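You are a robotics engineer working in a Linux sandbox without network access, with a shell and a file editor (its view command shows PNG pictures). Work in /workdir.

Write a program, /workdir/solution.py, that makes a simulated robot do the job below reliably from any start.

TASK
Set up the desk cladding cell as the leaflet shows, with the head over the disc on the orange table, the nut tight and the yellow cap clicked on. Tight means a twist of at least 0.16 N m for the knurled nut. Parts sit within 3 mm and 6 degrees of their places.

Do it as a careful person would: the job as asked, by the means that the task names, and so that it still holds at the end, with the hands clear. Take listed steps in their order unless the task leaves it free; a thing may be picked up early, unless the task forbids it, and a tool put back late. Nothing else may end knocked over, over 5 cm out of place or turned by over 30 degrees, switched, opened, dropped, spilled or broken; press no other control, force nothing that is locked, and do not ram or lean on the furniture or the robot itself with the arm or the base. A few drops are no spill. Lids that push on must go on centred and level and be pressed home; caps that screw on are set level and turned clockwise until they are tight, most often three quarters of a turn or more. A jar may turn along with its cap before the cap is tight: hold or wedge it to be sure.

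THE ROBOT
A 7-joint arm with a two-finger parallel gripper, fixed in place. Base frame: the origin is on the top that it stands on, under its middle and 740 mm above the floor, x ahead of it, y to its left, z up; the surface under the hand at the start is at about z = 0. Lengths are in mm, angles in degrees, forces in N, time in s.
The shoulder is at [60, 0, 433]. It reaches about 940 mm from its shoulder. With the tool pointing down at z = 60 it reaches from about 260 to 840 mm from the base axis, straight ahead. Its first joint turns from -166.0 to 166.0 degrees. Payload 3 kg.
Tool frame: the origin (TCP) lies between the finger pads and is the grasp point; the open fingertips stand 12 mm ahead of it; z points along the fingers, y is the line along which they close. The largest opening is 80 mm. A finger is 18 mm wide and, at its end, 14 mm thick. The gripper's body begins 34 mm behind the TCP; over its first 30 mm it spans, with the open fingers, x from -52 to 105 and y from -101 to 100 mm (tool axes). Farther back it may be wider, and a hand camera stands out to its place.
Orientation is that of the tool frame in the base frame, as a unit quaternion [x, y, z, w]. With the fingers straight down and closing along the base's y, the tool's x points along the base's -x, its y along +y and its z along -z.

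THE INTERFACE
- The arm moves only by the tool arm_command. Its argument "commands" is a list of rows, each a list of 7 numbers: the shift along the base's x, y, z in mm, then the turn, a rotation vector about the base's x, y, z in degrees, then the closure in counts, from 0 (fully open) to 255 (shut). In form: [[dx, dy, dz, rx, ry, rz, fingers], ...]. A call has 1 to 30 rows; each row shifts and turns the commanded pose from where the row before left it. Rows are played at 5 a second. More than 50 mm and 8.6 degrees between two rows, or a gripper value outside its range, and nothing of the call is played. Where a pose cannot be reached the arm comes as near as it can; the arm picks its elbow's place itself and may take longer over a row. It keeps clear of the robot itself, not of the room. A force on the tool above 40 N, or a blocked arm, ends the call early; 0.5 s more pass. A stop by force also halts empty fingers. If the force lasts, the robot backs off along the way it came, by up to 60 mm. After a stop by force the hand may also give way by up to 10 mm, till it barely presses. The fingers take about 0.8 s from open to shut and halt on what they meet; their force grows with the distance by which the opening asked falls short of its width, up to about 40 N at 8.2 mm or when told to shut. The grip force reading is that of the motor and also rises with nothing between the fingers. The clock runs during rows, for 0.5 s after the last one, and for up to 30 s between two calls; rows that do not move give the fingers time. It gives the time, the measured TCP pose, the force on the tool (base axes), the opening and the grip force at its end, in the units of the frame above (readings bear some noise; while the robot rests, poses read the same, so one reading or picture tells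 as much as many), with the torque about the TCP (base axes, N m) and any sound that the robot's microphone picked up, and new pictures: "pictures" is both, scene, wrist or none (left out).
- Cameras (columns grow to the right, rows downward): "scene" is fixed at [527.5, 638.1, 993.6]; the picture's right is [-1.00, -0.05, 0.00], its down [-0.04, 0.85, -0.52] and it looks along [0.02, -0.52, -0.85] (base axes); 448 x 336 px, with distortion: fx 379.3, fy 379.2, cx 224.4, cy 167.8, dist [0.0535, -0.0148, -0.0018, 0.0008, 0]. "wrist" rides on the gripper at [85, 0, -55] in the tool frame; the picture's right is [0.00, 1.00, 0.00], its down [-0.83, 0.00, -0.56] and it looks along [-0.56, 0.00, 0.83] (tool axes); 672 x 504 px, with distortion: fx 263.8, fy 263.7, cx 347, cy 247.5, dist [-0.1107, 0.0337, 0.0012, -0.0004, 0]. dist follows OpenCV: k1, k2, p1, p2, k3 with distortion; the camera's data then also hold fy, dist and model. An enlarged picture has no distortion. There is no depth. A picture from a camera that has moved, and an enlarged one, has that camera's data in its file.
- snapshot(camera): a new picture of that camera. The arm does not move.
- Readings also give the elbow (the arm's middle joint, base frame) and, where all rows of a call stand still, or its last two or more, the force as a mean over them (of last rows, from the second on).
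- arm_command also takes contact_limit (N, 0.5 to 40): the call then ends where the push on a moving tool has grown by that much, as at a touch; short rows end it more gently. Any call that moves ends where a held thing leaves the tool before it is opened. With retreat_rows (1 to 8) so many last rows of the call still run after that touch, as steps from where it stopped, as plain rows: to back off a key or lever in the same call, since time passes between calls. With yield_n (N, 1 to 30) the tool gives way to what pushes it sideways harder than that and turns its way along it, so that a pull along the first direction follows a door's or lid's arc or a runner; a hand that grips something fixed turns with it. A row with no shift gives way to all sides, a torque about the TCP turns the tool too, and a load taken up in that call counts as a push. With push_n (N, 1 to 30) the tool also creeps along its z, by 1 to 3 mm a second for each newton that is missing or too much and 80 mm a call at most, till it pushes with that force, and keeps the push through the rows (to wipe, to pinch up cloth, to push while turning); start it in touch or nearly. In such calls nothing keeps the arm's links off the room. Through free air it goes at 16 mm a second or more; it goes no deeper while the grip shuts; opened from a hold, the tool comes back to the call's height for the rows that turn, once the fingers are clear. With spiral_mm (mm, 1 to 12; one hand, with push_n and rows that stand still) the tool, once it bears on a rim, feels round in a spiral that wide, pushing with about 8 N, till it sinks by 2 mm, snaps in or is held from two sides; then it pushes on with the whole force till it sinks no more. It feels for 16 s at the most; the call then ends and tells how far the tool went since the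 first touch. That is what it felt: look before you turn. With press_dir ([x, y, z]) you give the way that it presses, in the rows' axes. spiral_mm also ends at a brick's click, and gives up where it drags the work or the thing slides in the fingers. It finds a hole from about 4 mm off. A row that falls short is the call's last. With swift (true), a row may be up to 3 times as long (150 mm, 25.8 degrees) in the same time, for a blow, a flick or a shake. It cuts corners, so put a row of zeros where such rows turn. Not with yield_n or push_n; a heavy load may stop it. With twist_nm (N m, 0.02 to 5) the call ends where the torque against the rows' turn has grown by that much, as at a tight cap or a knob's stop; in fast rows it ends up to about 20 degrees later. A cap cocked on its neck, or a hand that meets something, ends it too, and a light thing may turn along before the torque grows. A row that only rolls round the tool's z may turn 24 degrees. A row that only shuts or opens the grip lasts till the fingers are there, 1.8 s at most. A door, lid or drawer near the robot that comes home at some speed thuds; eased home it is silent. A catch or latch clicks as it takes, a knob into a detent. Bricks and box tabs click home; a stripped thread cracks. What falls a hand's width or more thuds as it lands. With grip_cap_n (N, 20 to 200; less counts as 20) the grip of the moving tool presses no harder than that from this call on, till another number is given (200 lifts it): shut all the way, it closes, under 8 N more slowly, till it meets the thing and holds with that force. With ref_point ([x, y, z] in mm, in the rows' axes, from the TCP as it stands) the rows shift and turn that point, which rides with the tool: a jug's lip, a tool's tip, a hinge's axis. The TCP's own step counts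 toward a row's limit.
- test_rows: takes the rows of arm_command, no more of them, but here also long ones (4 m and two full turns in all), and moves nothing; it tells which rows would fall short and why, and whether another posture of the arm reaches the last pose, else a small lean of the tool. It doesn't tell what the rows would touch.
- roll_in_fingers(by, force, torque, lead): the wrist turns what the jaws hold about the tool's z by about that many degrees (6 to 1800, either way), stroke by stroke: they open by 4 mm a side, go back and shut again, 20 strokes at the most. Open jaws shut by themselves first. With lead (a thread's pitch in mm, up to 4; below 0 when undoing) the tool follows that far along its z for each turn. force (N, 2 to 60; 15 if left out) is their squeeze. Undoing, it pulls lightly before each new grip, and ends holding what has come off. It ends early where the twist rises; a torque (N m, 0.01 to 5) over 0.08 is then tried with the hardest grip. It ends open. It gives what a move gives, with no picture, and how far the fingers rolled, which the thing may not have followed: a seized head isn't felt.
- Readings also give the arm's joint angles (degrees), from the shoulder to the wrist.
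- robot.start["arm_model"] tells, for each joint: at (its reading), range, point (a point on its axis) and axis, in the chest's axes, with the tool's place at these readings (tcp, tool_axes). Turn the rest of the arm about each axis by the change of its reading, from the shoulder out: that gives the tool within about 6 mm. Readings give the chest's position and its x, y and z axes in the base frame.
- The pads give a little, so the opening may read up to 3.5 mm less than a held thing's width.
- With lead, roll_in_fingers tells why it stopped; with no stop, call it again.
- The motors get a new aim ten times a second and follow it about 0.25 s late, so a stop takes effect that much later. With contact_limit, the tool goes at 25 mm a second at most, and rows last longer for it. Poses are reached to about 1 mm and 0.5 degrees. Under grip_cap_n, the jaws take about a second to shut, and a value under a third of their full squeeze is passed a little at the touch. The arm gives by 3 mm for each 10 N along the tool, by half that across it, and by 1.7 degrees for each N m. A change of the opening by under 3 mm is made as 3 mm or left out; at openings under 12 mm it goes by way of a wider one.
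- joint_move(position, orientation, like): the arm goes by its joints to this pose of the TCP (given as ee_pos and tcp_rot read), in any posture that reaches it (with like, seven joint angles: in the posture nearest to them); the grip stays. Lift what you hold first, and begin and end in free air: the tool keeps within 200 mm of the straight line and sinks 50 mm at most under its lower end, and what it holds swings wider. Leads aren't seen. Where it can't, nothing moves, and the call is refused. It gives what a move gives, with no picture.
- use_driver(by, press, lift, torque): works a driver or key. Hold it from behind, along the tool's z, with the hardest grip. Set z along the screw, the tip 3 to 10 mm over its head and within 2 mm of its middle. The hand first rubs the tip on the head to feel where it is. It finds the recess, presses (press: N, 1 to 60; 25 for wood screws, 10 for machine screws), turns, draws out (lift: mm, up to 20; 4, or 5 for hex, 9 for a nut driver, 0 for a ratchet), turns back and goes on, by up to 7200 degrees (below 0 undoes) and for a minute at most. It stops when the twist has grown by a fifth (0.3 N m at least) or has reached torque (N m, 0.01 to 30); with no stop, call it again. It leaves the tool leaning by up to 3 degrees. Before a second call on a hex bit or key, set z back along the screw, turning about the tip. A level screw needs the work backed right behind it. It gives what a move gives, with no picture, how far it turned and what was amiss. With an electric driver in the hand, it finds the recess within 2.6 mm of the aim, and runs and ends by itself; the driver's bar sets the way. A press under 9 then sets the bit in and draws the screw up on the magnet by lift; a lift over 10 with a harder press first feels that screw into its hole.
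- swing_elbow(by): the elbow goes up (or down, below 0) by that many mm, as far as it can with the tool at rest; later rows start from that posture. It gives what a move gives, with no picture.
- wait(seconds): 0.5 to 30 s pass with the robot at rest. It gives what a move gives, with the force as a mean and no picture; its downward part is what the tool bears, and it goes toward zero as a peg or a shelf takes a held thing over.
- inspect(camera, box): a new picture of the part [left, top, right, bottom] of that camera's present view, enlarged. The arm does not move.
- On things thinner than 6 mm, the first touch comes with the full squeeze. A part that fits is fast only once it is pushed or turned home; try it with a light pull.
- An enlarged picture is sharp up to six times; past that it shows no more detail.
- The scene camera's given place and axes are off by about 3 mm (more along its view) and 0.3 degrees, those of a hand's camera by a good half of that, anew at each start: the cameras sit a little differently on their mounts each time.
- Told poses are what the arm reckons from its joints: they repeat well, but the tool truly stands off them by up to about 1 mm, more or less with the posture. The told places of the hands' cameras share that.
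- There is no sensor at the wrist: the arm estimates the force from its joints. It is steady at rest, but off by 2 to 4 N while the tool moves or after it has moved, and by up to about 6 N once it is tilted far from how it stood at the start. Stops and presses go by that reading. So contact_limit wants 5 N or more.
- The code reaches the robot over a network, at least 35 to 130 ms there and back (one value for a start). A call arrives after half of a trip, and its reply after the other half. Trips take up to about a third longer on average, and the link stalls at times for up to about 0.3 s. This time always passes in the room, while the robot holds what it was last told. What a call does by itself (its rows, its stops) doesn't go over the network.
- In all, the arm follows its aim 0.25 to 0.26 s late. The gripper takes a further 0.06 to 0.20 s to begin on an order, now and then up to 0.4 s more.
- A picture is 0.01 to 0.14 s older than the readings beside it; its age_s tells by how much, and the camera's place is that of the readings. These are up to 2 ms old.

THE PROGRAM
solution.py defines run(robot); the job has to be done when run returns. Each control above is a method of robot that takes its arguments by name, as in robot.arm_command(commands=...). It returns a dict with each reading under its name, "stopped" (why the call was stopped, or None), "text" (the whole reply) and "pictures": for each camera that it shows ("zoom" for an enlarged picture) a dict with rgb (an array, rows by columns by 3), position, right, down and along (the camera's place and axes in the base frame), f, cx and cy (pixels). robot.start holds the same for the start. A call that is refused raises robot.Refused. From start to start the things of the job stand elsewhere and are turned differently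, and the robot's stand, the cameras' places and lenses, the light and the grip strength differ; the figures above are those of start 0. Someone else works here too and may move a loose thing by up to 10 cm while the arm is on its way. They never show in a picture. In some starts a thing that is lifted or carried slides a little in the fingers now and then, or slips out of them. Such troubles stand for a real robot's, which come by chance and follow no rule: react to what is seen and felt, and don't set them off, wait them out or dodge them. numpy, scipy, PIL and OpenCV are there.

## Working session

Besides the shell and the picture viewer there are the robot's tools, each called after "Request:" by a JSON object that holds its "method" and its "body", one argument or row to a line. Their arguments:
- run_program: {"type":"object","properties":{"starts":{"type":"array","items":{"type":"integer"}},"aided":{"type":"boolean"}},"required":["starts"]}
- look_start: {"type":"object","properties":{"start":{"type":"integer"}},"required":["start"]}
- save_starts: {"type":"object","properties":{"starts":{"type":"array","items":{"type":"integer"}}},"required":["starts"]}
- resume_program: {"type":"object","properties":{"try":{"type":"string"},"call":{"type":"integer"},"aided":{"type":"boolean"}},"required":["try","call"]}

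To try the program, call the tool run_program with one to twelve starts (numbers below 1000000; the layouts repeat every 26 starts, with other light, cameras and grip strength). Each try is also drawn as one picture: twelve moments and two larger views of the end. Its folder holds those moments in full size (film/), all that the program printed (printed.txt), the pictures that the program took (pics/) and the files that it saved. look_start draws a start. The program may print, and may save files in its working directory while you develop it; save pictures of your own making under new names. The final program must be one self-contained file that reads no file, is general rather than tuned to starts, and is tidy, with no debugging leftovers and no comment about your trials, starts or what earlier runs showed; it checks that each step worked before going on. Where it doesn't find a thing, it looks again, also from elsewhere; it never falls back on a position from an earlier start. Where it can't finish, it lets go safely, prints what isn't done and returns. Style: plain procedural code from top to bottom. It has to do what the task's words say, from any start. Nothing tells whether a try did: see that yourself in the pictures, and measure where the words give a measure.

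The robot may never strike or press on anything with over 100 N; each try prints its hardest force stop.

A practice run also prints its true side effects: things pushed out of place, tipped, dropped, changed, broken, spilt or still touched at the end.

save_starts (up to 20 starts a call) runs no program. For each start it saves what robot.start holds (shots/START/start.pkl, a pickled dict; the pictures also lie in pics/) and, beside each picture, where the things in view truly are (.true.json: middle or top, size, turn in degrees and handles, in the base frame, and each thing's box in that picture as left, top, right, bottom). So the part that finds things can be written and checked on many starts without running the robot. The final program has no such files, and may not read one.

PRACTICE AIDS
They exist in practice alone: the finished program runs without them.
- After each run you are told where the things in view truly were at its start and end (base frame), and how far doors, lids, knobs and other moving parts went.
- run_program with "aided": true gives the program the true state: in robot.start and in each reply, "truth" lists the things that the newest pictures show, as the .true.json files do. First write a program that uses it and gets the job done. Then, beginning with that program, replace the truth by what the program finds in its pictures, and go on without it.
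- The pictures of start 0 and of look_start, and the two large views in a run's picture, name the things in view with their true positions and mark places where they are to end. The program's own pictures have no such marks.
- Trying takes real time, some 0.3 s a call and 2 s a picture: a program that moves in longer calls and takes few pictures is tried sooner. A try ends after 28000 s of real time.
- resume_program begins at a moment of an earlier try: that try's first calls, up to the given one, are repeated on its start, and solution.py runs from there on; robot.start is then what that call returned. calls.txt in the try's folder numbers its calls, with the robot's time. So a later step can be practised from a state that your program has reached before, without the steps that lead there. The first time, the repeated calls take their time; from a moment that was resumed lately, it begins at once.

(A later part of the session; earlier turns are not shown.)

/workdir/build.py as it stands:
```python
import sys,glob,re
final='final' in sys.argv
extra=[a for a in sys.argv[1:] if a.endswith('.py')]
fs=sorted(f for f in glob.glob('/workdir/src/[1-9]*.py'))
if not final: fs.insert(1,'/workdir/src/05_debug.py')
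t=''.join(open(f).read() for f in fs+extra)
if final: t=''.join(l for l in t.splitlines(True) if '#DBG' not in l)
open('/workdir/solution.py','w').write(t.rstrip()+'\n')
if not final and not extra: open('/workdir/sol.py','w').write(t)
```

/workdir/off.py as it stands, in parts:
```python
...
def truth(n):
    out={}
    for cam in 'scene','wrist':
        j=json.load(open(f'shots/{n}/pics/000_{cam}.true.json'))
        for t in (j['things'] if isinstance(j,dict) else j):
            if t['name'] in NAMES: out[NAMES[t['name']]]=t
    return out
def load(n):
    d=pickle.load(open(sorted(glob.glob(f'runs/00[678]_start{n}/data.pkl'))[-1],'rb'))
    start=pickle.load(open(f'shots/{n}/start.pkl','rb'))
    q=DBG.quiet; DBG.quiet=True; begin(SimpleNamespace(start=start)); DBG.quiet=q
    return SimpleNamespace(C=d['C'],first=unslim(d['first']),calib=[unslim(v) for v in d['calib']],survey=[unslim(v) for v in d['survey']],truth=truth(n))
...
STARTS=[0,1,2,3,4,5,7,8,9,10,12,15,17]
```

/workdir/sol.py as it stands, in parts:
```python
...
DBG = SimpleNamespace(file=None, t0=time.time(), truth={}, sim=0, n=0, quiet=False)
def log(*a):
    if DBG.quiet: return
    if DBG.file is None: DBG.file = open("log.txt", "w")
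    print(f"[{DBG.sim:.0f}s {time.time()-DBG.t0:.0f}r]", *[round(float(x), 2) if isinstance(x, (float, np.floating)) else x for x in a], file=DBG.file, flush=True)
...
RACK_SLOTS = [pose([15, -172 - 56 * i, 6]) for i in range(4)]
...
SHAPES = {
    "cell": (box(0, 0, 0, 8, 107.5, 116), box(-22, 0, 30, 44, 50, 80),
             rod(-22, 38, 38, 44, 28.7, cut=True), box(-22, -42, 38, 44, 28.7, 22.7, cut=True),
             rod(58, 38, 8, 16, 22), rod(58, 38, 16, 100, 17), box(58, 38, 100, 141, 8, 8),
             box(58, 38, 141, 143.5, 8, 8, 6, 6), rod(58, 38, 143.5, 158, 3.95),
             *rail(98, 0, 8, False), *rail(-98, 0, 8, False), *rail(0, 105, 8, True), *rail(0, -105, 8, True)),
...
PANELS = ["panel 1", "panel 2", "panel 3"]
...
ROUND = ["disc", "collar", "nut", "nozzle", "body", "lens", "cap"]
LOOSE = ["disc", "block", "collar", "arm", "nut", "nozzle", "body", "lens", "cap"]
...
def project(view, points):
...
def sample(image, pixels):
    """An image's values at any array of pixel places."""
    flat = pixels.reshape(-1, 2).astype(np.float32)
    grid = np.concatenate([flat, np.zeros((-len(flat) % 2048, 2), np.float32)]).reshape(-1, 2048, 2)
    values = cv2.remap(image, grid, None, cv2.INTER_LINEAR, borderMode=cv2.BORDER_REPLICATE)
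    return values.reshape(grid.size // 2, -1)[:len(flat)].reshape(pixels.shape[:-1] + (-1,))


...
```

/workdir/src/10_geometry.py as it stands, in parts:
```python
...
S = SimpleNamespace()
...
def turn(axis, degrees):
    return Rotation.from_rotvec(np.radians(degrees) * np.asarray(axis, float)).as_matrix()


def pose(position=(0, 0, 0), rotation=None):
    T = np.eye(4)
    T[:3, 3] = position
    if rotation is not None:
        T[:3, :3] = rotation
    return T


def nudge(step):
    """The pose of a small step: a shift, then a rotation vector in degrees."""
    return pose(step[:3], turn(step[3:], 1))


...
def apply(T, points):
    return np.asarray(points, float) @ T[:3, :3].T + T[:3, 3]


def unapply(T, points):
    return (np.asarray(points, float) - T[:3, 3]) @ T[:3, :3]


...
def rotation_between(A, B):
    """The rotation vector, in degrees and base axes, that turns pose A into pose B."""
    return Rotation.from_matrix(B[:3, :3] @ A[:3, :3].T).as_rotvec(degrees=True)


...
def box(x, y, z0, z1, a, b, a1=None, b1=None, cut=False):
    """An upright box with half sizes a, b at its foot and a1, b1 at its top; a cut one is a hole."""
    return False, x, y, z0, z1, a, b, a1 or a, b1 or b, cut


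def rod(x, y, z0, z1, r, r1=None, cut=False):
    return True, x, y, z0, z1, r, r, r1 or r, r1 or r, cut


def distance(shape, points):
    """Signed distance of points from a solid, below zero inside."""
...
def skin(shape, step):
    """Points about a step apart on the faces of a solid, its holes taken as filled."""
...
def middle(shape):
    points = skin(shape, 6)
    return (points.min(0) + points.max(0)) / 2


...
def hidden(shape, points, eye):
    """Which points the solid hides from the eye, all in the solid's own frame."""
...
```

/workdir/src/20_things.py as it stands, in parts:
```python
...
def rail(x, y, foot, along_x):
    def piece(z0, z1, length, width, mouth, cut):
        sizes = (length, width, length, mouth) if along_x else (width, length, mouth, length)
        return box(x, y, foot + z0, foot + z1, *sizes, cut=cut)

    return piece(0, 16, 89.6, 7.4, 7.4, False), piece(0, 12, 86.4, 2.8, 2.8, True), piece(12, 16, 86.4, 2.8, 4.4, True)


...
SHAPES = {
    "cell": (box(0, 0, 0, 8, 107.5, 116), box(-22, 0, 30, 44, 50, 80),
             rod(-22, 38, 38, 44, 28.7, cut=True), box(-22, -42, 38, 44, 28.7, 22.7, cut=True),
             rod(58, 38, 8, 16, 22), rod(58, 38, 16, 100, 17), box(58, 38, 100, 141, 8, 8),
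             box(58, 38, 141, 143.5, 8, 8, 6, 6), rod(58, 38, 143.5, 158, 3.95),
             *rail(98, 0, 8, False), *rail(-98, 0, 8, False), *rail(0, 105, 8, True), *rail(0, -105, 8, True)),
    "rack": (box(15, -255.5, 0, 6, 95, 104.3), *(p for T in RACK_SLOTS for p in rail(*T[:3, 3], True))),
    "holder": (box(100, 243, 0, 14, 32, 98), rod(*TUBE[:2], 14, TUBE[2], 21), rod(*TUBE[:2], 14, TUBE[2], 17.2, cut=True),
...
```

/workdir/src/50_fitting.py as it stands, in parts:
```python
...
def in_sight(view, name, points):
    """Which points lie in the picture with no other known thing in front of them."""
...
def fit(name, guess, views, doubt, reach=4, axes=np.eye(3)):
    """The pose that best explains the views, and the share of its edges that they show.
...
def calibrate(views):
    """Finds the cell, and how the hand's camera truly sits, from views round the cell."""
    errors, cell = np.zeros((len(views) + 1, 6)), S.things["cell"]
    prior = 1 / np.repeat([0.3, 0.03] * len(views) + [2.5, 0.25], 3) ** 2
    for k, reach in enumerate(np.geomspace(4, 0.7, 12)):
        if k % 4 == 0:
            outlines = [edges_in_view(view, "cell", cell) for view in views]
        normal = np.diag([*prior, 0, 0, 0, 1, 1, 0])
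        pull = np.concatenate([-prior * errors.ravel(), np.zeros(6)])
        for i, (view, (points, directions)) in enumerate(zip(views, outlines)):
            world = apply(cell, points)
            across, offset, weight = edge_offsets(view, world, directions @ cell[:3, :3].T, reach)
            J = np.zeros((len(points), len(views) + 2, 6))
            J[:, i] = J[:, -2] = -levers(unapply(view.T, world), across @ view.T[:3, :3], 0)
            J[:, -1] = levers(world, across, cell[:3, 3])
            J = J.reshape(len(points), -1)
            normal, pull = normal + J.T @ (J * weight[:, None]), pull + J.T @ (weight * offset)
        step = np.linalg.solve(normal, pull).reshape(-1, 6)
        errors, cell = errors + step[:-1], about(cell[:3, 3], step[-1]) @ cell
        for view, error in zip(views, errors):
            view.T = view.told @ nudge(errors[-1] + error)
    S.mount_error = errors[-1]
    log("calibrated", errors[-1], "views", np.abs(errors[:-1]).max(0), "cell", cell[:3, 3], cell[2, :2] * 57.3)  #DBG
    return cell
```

View /workdir/tmp/m.png

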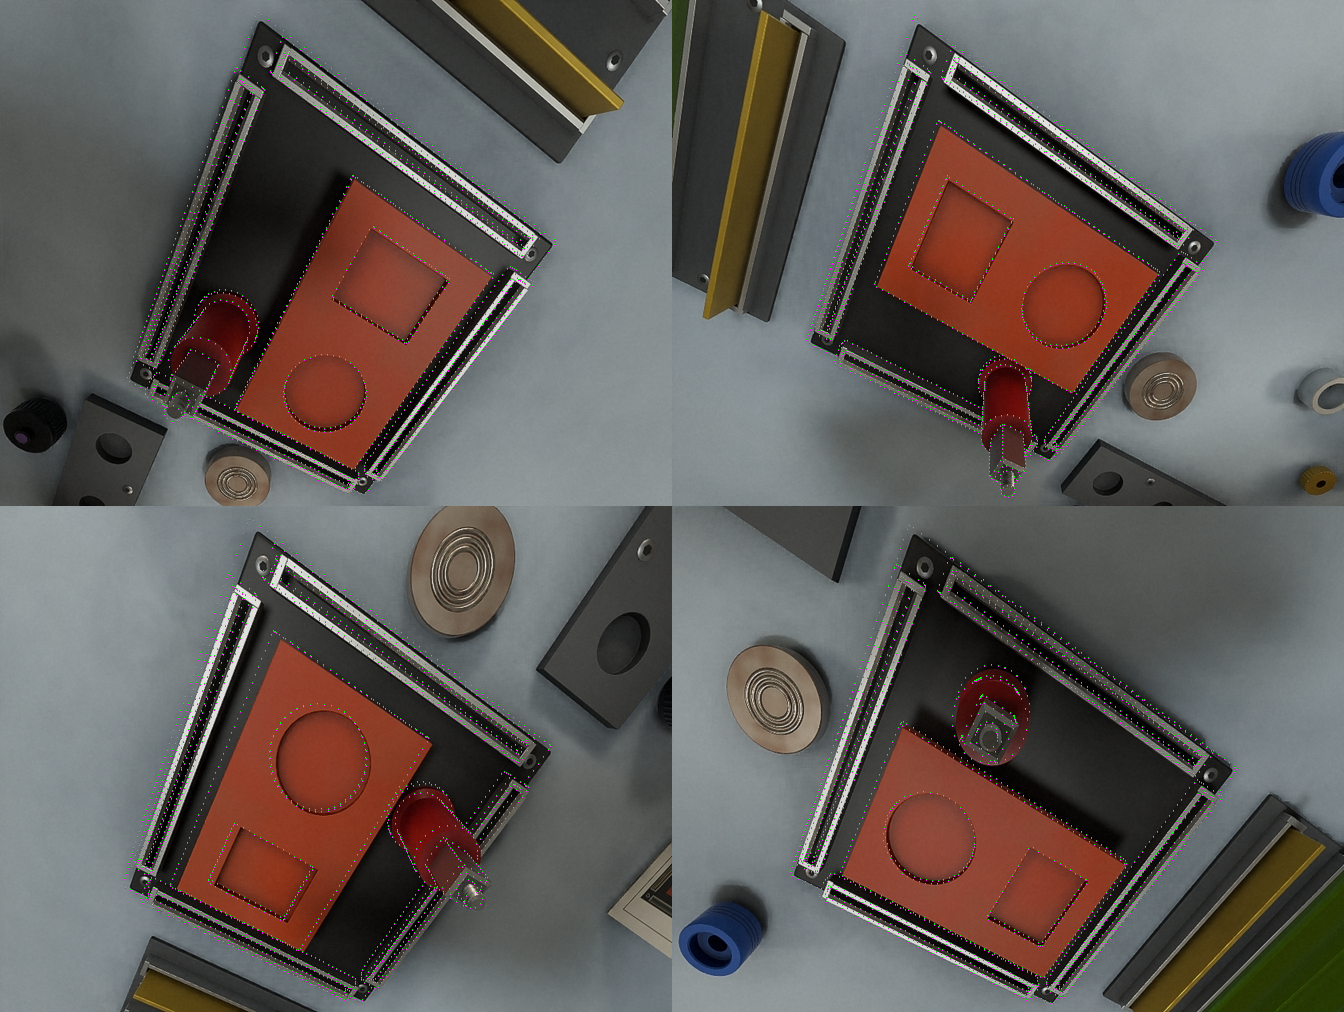

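```bash
cd /workdir && python3 - <<'EOF'
import re
p='src/20_things.py'; t=open(p).read()
t=t.replace('''    "cell": (box(0, 0, 0, 8, 107.5, 116), box(-22, 0, 30, 44, 50, 80),
             rod(-22, 38, 38, 44, 28.7, cut=True), box(-22, -42, 38, 44, 28.7, 22.7, cut=True),
             rod(58, 38, 8, 16, 22), rod(58, 38, 16, 100, 17), box(58, 38, 100, 141, 8, 8),
             box(58, 38, 141, 143.5, 8, 8, 6, 6), rod(58, 38, 143.5, 158, 3.95),
             *rail(98, 0, 8, False), *rail(-98, 0, 8, False), *rail(0, 105, 8, True), *rail(0, -105, 8, True)),
''','''    "cell": (box(-22, 0, 30, 44, 50, 80), rod(-22, 38, 38, 44, 28.7, cut=True), box(-22, -42, 38, 44, 28.7, 22.7, cut=True),
             rod(58, 38, 8, 16, 22), rod(58, 38, 16, 100, 17), box(58, 38, 100, 141, 8, 8),
             box(58, 38, 141, 143.5, 8, 8, 6, 6), rod(58, 38, 143.5, 158, 3.95)),
    "plate": (box(0, 0, 0, 8, 107.5, 116), *rail(98, 0, 8, False), *rail(-98, 0, 8, False),
              *rail(0, 105, 8, True), *rail(0, -105, 8, True)),
''')
open(p,'w').write(t)
p='src/50_fitting.py'; t=open(p).read()
t=t.replace("np.geomspace(4, 0.7, 12)","np.geomspace(12, 0.7, 16)")
t=t.replace('''        normal = np.diag([*prior, 0, 0, 0, 1, 1, 0])
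        pull = np.concatenate([-prior * errors.ravel(), np.zeros(6)])
''','''        normal = np.diag([*prior, 0, 0, 10, 10, 10, 0])
        pull = -normal @ [*errors.ravel(), 0, 0, cell[2, 3], *np.degrees(np.cross(Z, cell[:3, 2]))]
''')
open(p,'w').write(t)
EOF
python3 build.py; cat > t1.py <<'EOF'
from off import *
for n in STARTS:
    d=load(n); S.things['cell']=d.C; t=time.time()
    C=calibrate(d.calib); print(n,'dt',round(time.time()-t,1), (np.linalg.inv(d.C)@C)[:3,3], rotation_between(d.C,C))
    S.things['cell']=C
    print('     ',[round(fit('cell',C,[v],[1,1,1,.1,.1,.3],1.5)[1],2) for v in d.calib], 'survey:')
    for v in d.survey:
        v.T=v.told@nudge(S.mount_error)
        T,q=fit('cell',C,[v],[2,2,.2,.05,.05,.1],4)
        if q: print('          ',T[:3,3]-C[:3,3],round(q,2),end='')
    print()
EOF
python3 t1.py
```

```text
[0s 1r] calibrated [-0.2  -0.55 -1.42 -0.06  0.25  0.18] views [0.07 0.07 0.03 0.   0.   0.  ] cell [467.74  26.23  -0.01] [0.15 0.01]
0 dt 0.6 [ 2.63 -1.61 -0.01] [-0.1  -0.12  0.1 ]
      [np.float64(0.76), np.float64(0.74), np.float64(0.78), np.float64(0.79)] survey:
           [-0.03 -1.08 -0.03] 0.66           [ 0.56 -0.61 -0.03] 0.72           [ 0.74 -0.79 -0.  ] 0.83           [ 0.7  -0.18 -0.  ] 0.86           [ 0.62  0.25 -0.01] 0.83           [0.42 0.34 0.02] 0.75
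[0s 2r] calibrated [-0.17  0.29 -1.88 -0.19  0.07  0.05] views [0.14 0.08 0.08 0.01 0.01 0.  ] cell [310.45 251.27  -0.03] [-0.05  0.05]
1 dt 0.5 [ 0.45  0.27 -0.03] [0.05 0.05 0.04]
      [np.float64(0.78), np.float64(0.75), np.float64(0.8), np.float64(0.79)] survey:
           [ 0.21 -0.45 -0.02] 0.67           [ 0.13 -0.17 -0.03] 0.75           [ 0.4  -0.04 -0.01] 0.81           [ 1.45  0.42 -0.  ] 0.84           [ 0.44  0.59 -0.04] 0.86           [0.28 0.3  0.01] 0.84
[0s 4r] calibrated [-2.39 -0.61  0.68 -0.06 -0.08 -0.01] views [0.06 0.05 0.04 0.   0.   0.  ] cell [ 250.16 -309.17    0.01] [0.14 0.08]
2 dt 0.5 [-0.83 -0.84  0.01] [-0.14 -0.08  0.14]
      [np.float64(0.72), np.float64(0.63), np.float64(0.72), np.float64(0.69)] survey:
           [-0.38  0.1   0.04] 0.6           [-0.28 -0.45  0.01] 0.65           [ 0.8  -1.61 -0.01] 0.81           [ 1.23 -0.41 -0.01] 0.79           [ 0.72 -0.13  0.  ] 0.72           [0.22 0.32 0.04] 0.68
[0s 5r] calibrated [-0.69  0.83  2.24 -0.19 -0.02 -0.  ] views [0.14 0.1  0.02 0.   0.01 0.  ] cell [ 399.28 -261.48    0.02] [0.09 0.05]
3 dt 0.5 [ 1.48 -1.72  0.02] [-0.09 -0.05  0.08]
      [np.float64(0.72), np.float64(0.71), np.float64(0.76), np.float64(0.75)] survey:
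           [-0.43 -0.73  0.01] 0.66           [-0.18 -0.81 -0.01] 0.69           [ 0.23  0.27 -0.  ] 0.78           [-0.08  0.18 -0.01] 0.87
[0s 6r] calibrated [-2.16  0.6   0.34 -0.02 -0.1  -0.03] views [0.07 0.07 0.08 0.01 0.   0.  ] cell [310.95 351.49  -0.  ] [0.18 0.14]
4 dt 0.5 [ 0.95  0.49 -0.  ] [ 0.14 -0.18 -0.22]
      [np.float64(0.64), np.float64(0.66), np.float64(0.66), np.float64(0.7)] survey:
           [0.29 0.01 0.03] 0.59           [-0.43  0.7   0.  ] 0.63           [-1.6  -0.21  0.  ] 0.75           [-1.12 -0.94  0.  ] 0.86
[0s 7r] calibrated [ 0.7  -0.27  0.49  0.25  0.05  0.02] views [0.07 0.06 0.06 0.   0.   0.  ] cell [309.71 250.02   0.01] [0.25 0.26]
5 dt 0.5 [-0.29 -0.98  0.01] [ 0.26 -0.25  0.05]
      [np.float64(0.63), np.float64(0.6), np.float64(0.63), np.float64(0.63)] survey:
           [ 0.34 -0.58  0.02] 0.56           [ 0.34  0.32 -0.01] 0.6           [ 0.26  1.8  -0.02] 0.75           [-0.61  0.94 -0.01] 0.77           [-0.34  0.37  0.01] 0.74           [ 0.21 -0.28  0.05] 0.62
[0s 9r] calibrated [-0.62 -0.29 -4.49  0.02 -0.12 -0.07] views [0.08 0.06 0.05 0.   0.   0.  ] cell [548.97 310.67  -0.06] [-0.    0.04]
7 dt 0.5 [ 0.67  0.03 -0.06] [-0.    0.04 -0.17]
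      [np.float64(0.75), np.float64(0.8), np.float64(0.81), np.float64(0.79)] survey:
           [ 0.02 -0.01  0.01] 0.64           [ 0.34 -0.56  0.01] 0.74           [ 0.34 -0.82 -0.  ] 0.82           [ 0.97 -0.33 -0.  ] 0.84           [1.02 0.23 0.02] 0.82
[0s 10r] calibrated [ 0.87 -0.83 -2.18  0.    0.24  0.15] views [0.15 0.05 0.09 0.   0.01 0.  ] cell [538.32  98.97  -0.02] [-0.02 -0.  ]
8 dt 0.5 [ 1.11 -0.67 -0.02] [ 0.01  0.02 -0.18]
      [np.float64(0.77), np.float64(0.74), np.float64(0.75), np.float64(0.79)] survey:
           [ 0.44 -0.39  0.03] 0.65           [-0.07 -0.2   0.02] 0.72           [-0.3  -0.01 -0.  ] 0.97           [-0.22 -0.1   0.  ] 0.85           [-0.11 -0.28  0.04] 0.78
[0s 11r] calibrated [-1.79 -0.01  1.92  0.06  0.03  0.05] views [0.11 0.07 0.04 0.   0.01 0.  ] cell [260.04 298.91   0.02] [0.01 0.1 ]
9 dt 0.5 [ 0.04 -2.09  0.02] [ 0.1  -0.01  0.17]
      [np.float64(0.72), np.float64(0.73), np.float64(0.75), np.float64(0.79)] survey:
           [ 0.39 -0.71  0.01] 0.66           [ 0.63  0.12 -0.02] 0.71           [ 1.34  0.69 -0.01] 0.8           [ 0.34  0.99 -0.01] 0.84           [ 0.63  0.47 -0.01] 0.84           [-0.33  0.7   0.02] 0.74
[0s 12r] calibrated [-1.01  1.55 -0.07  0.1   0.05  0.06] views [0.06 0.13 0.07 0.01 0.   0.  ] cell [550.46 311.56  -0.01] [0.19 0.16]
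10 dt 0.5 [ 1.56 -1.46 -0.01] [ 0.19  0.16 -0.08]
      [np.float64(0.66), np.float64(0.7), np.float64(0.68), np.float64(0.7)] survey:
           [-0.38 -0.13  0.04] 0.6           [-1.25 -0.24  0.01] 0.6           [-2.25 -0.66 -0.02] 0.72           [-0.48 -1.24 -0.  ] 0.74           [ 0.4  -0.72  0.02] 0.66
[0s 14r] calibrated [-0.68  1.21  1.65 -0.05  0.1   0.08] views [0.08 0.07 0.09 0.   0.01 0.  ] cell [467.33  98.95   0.01] [ 0.01 -0.07]
12 dt 0.5 [ 1.13 -0.69  0.01] [-0.06  0.04  0.14]
      [np.float64(0.76), np.float64(0.75), np.float64(0.77), np.float64(0.81)] survey:
           [-0.2  -0.5   0.01] 0.67           [ 0.32 -0.51 -0.  ] 0.74           [ 0.03 -0.66  0.04] 0.79           [-1.79  0.23 -0.06] 0.87
[0s 15r] calibrated [-1.28  0.76 -2.54  0.02  0.13  0.11] views [0.1  0.04 0.11 0.   0.01 0.  ] cell [308.92 249.44  -0.04] [-0.03 -0.07]
15 dt 0.5 [-1.08 -1.56 -0.04] [-0.07  0.03 -0.01]
      [np.float64(0.79), np.float64(0.73), np.float64(0.8), np.float64(0.8)] survey:
           [ 0.06 -0.4  -0.01] 0.67           [-0.08 -0.33  0.01] 0.75           [ 0.14 -0.82  0.01] 0.81           [ 0.13 -0.91  0.  ] 0.82           [-0.08  0.03 -0.02] 0.85           [-0.13 -0.58 -0.02] 0.83
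[0s 16r] calibrated [-0.79  1.59 -2.12  0.04 -0.02  0.  ] views [0.04 0.07 0.07 0.   0.   0.  ] cell [309.97 351.15  -0.04] [0.22 0.15]
17 dt 0.5 [-0.03  0.15 -0.04] [ 0.15 -0.22  0.09]
      [np.float64(0.6), np.float64(0.62), np.float64(0.62), np.float64(0.63)] survey:
           [ 0.49 -0.32  0.02] 0.56           [ 0.8   0.68 -0.01] 0.58           [-0.34  0.37  0.03] 0.69           [-0.41 -0.21  0.02] 0.84
```

```bash
cd /workdir && cat >> off.py <<'EOF'
def prep(n):
    d=load(n); S.things['cell']=d.C
    q=DBG.quiet; DBG.quiet=True; C=calibrate(d.calib); DBG.quiet=q
    C=pose([*C[:2,3],0],turn(Z,np.degrees(np.arctan2(C[1,0],C[0,0]))))
    for k in 'cell','plate','rack','holder': S.things[k]=C
    for k,T in zip(['guard']+PANELS,RACK_SLOTS): S.things[k]=C@T
    for v in d.survey+[d.first]: v.T=v.told@nudge(S.mount_error)
    d.C=C; return d
def true_pose(name,t):
    R=turn(Z,t['yaw'])@turn(X,t['tilt'])
    return pose(np.array(t['centre'])-R@middle(SHAPES[name]),R)
EOF
cat > t2.py <<'EOF'
from off import *
res={}
for n in STARTS:
    d=prep(n)
    for name in LOOSE:
        if name in d.truth and d.truth[name]['tilt']==0: S.things[name]=true_pose(name,d.truth[name])
    tab=[]
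    for name in LOOSE:
        if name not in S.things: continue
        T0=S.things[name]
        T,q=fit(name,T0,d.survey,[5,5,.5,.1,.1,5 if name not in ROUND else .01],4)
        if name=='arm':
            T2,q2=fit(name,T0@pose(rotation=turn(Z,180)),d.survey,[5,5,.5,.1,.1,5],4)
            if q2>q: T,q=T2,q2
        shape=SHAPES[name]
        for v in d.survey:
            P=skin(shape,3); P=P[np.abs(distance(shape,P))<.2]; P=P[~hidden(shape,P,unapply(T,v.T[:3,3]))]
            W=apply(T,P); k=in_sight(v,name,W)
            if k.mean()<.6: continue
            c=np.median(np.log(sample(v.rgb,project(v,W[k]))+8.),0)
            L=np.log(v.rgb.reshape(-1,3)+8.); 
            cc=np.array([c[0]-c[1],c[2]-c[1],c.mean()-np.percentile(L.mean(1),75)])
            res.setdefault(name,[]).append([*cc,q,*(T[:3,3]-T0[:3,3]),n])
    for v in d.survey:
        L=np.log(v.rgb.reshape(-1,3)+8.); c=np.median(L[(L.mean(1)>np.median(L.mean(1)))],0)
        res.setdefault('table',[]).append([c[0]-c[1],c[2]-c[1],c.mean()-np.percentile(L.mean(1),75),0,0,0,0,n])
for k,a in res.items():
    a=np.array(a); print(k,len(a)); print(np.percentile(a[:,:7],[0,5,50,95,100],axis=0).T.round(2).tolist())
EOF
python3 t2.py
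```

```text
disc 49
[[0.03, 0.05, 0.09, 0.14, 0.18], [-0.16, -0.14, -0.09, -0.05, -0.02], [-0.84, -0.73, -0.47, -0.14, -0.12], [0.51, 0.51, 0.59, 0.62, 0.68], [-1.39, -1.0, 0.38, 1.75, 1.75], [-2.6, -2.6, -0.37, 1.67, 1.67], [-1.23, -1.23, -0.09, 0.75, 0.87]]
block 42
[[-0.08, -0.03, 0.02, 0.08, 0.09], [-0.13, -0.1, -0.05, 0.02, 0.05], [-0.9, -0.83, -0.55, -0.19, -0.14], [0.48, 0.48, 0.55, 0.62, 0.64], [-1.41, -1.2, -0.06, 1.5, 1.52], [-2.18, -2.12, -0.31, 1.12, 1.45], [-1.25, -1.14, -0.66, 0.47, 0.47]]
collar 34
[[-0.11, -0.1, -0.05, -0.01, -0.0], [-0.01, -0.0, 0.03, 0.07, 0.08], [-0.75, -0.7, -0.42, -0.25, -0.23], [0.29, 0.41, 0.55, 0.62, 0.62], [-1.24, -1.24, -0.16, 0.79, 0.79], [-1.47, -1.47, 0.36, 2.43, 2.43], [-1.39, -1.39, -0.38, 0.73, 0.73]]
arm 43
[[0.09, 0.32, 0.74, 1.02, 1.06], [-0.08, -0.02, 0.04, 0.08, 0.11], [-1.13, -1.06, -0.83, -0.55, -0.53], [0.52, 0.52, 0.62, 0.78, 0.8], [-1.3, -1.3, 0.44, 1.54, 1.54], [-2.39, -2.39, -0.32, 1.0, 1.0], [-0.85, -0.85, -0.22, 0.72, 0.87]]
nut 46
[[0.0, 0.02, 0.14, 0.21, 0.22], [-0.72, -0.71, -0.5, -0.18, -0.08], [-0.95, -0.83, -0.55, -0.03, 0.02], [0.45, 0.45, 0.54, 0.67, 0.67], [-0.96, -0.59, 0.17, 1.75, 1.75], [-2.26, -2.26, -0.22, 1.39, 1.39], [-1.4, -1.4, -0.69, 0.07, 0.07]]
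nozzle 32
[[0.12, 0.15, 0.24, 0.32, 0.38], [-0.36, -0.32, -0.17, -0.04, -0.03], [-1.0, -0.76, -0.53, -0.33, -0.25], [0.44, 0.44, 0.5, 0.56, 0.56], [-0.82, -0.82, -0.05, 1.11, 1.56], [-1.94, -1.92, 0.28, 1.3, 1.52], [-0.57, -0.33, 0.2, 0.44, 0.52]]
body 35
[[-0.45, -0.42, -0.31, -0.19, -0.16], [0.27, 0.31, 0.39, 0.49, 0.5], [-1.09, -1.05, -0.82, -0.56, -0.54], [0.49, 0.49, 0.56, 0.68, 0.7], [-0.97, -0.58, 0.36, 0.94, 1.36], [-2.3, -1.99, 0.36, 1.6, 2.0], [-1.15, -1.15, -0.55, -0.18, -0.18]]
lens 40
[[-0.12, -0.08, -0.03, 0.04, 0.08], [0.0, 0.0, 0.08, 0.13, 0.18], [-1.89, -1.73, -1.21, -0.81, -0.65], [0.44, 0.44, 0.54, 0.64, 0.73], [-1.11, -0.99, 0.07, 1.55, 1.55], [-2.18, -2.18, -0.67, 1.76, 1.76], [-0.89, -0.87, -0.2, 0.58, 1.06]]
cap 46
[[0.05, 0.06, 0.11, 0.17, 0.19], [-1.04, -0.98, -0.68, -0.54, -0.46], [-0.67, -0.54, -0.36, -0.29, -0.19], [0.38, 0.38, 0.48, 0.57, 0.58], [-0.82, -0.82, -0.01, 1.94, 1.96], [-2.39, -2.15, -0.04, 1.46, 1.46], [-1.45, -1.45, -0.67, 0.18, 0.18]]
table 78
[[-0.11, -0.09, -0.05, -0.01, 0.01], [-0.03, 0.0, 0.04, 0.08, 0.08], [-0.02, -0.0, 0.0, 0.01, 0.02], [0.0, 0.0, 0.0, 0.0, 0.0], [0.0, 0.0, 0.0, 0.0, 0.0], [0.0, 0.0, 0.0, 0.0, 0.0], [0.0, 0.0, 0.0, 0.0, 0.0]]
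```

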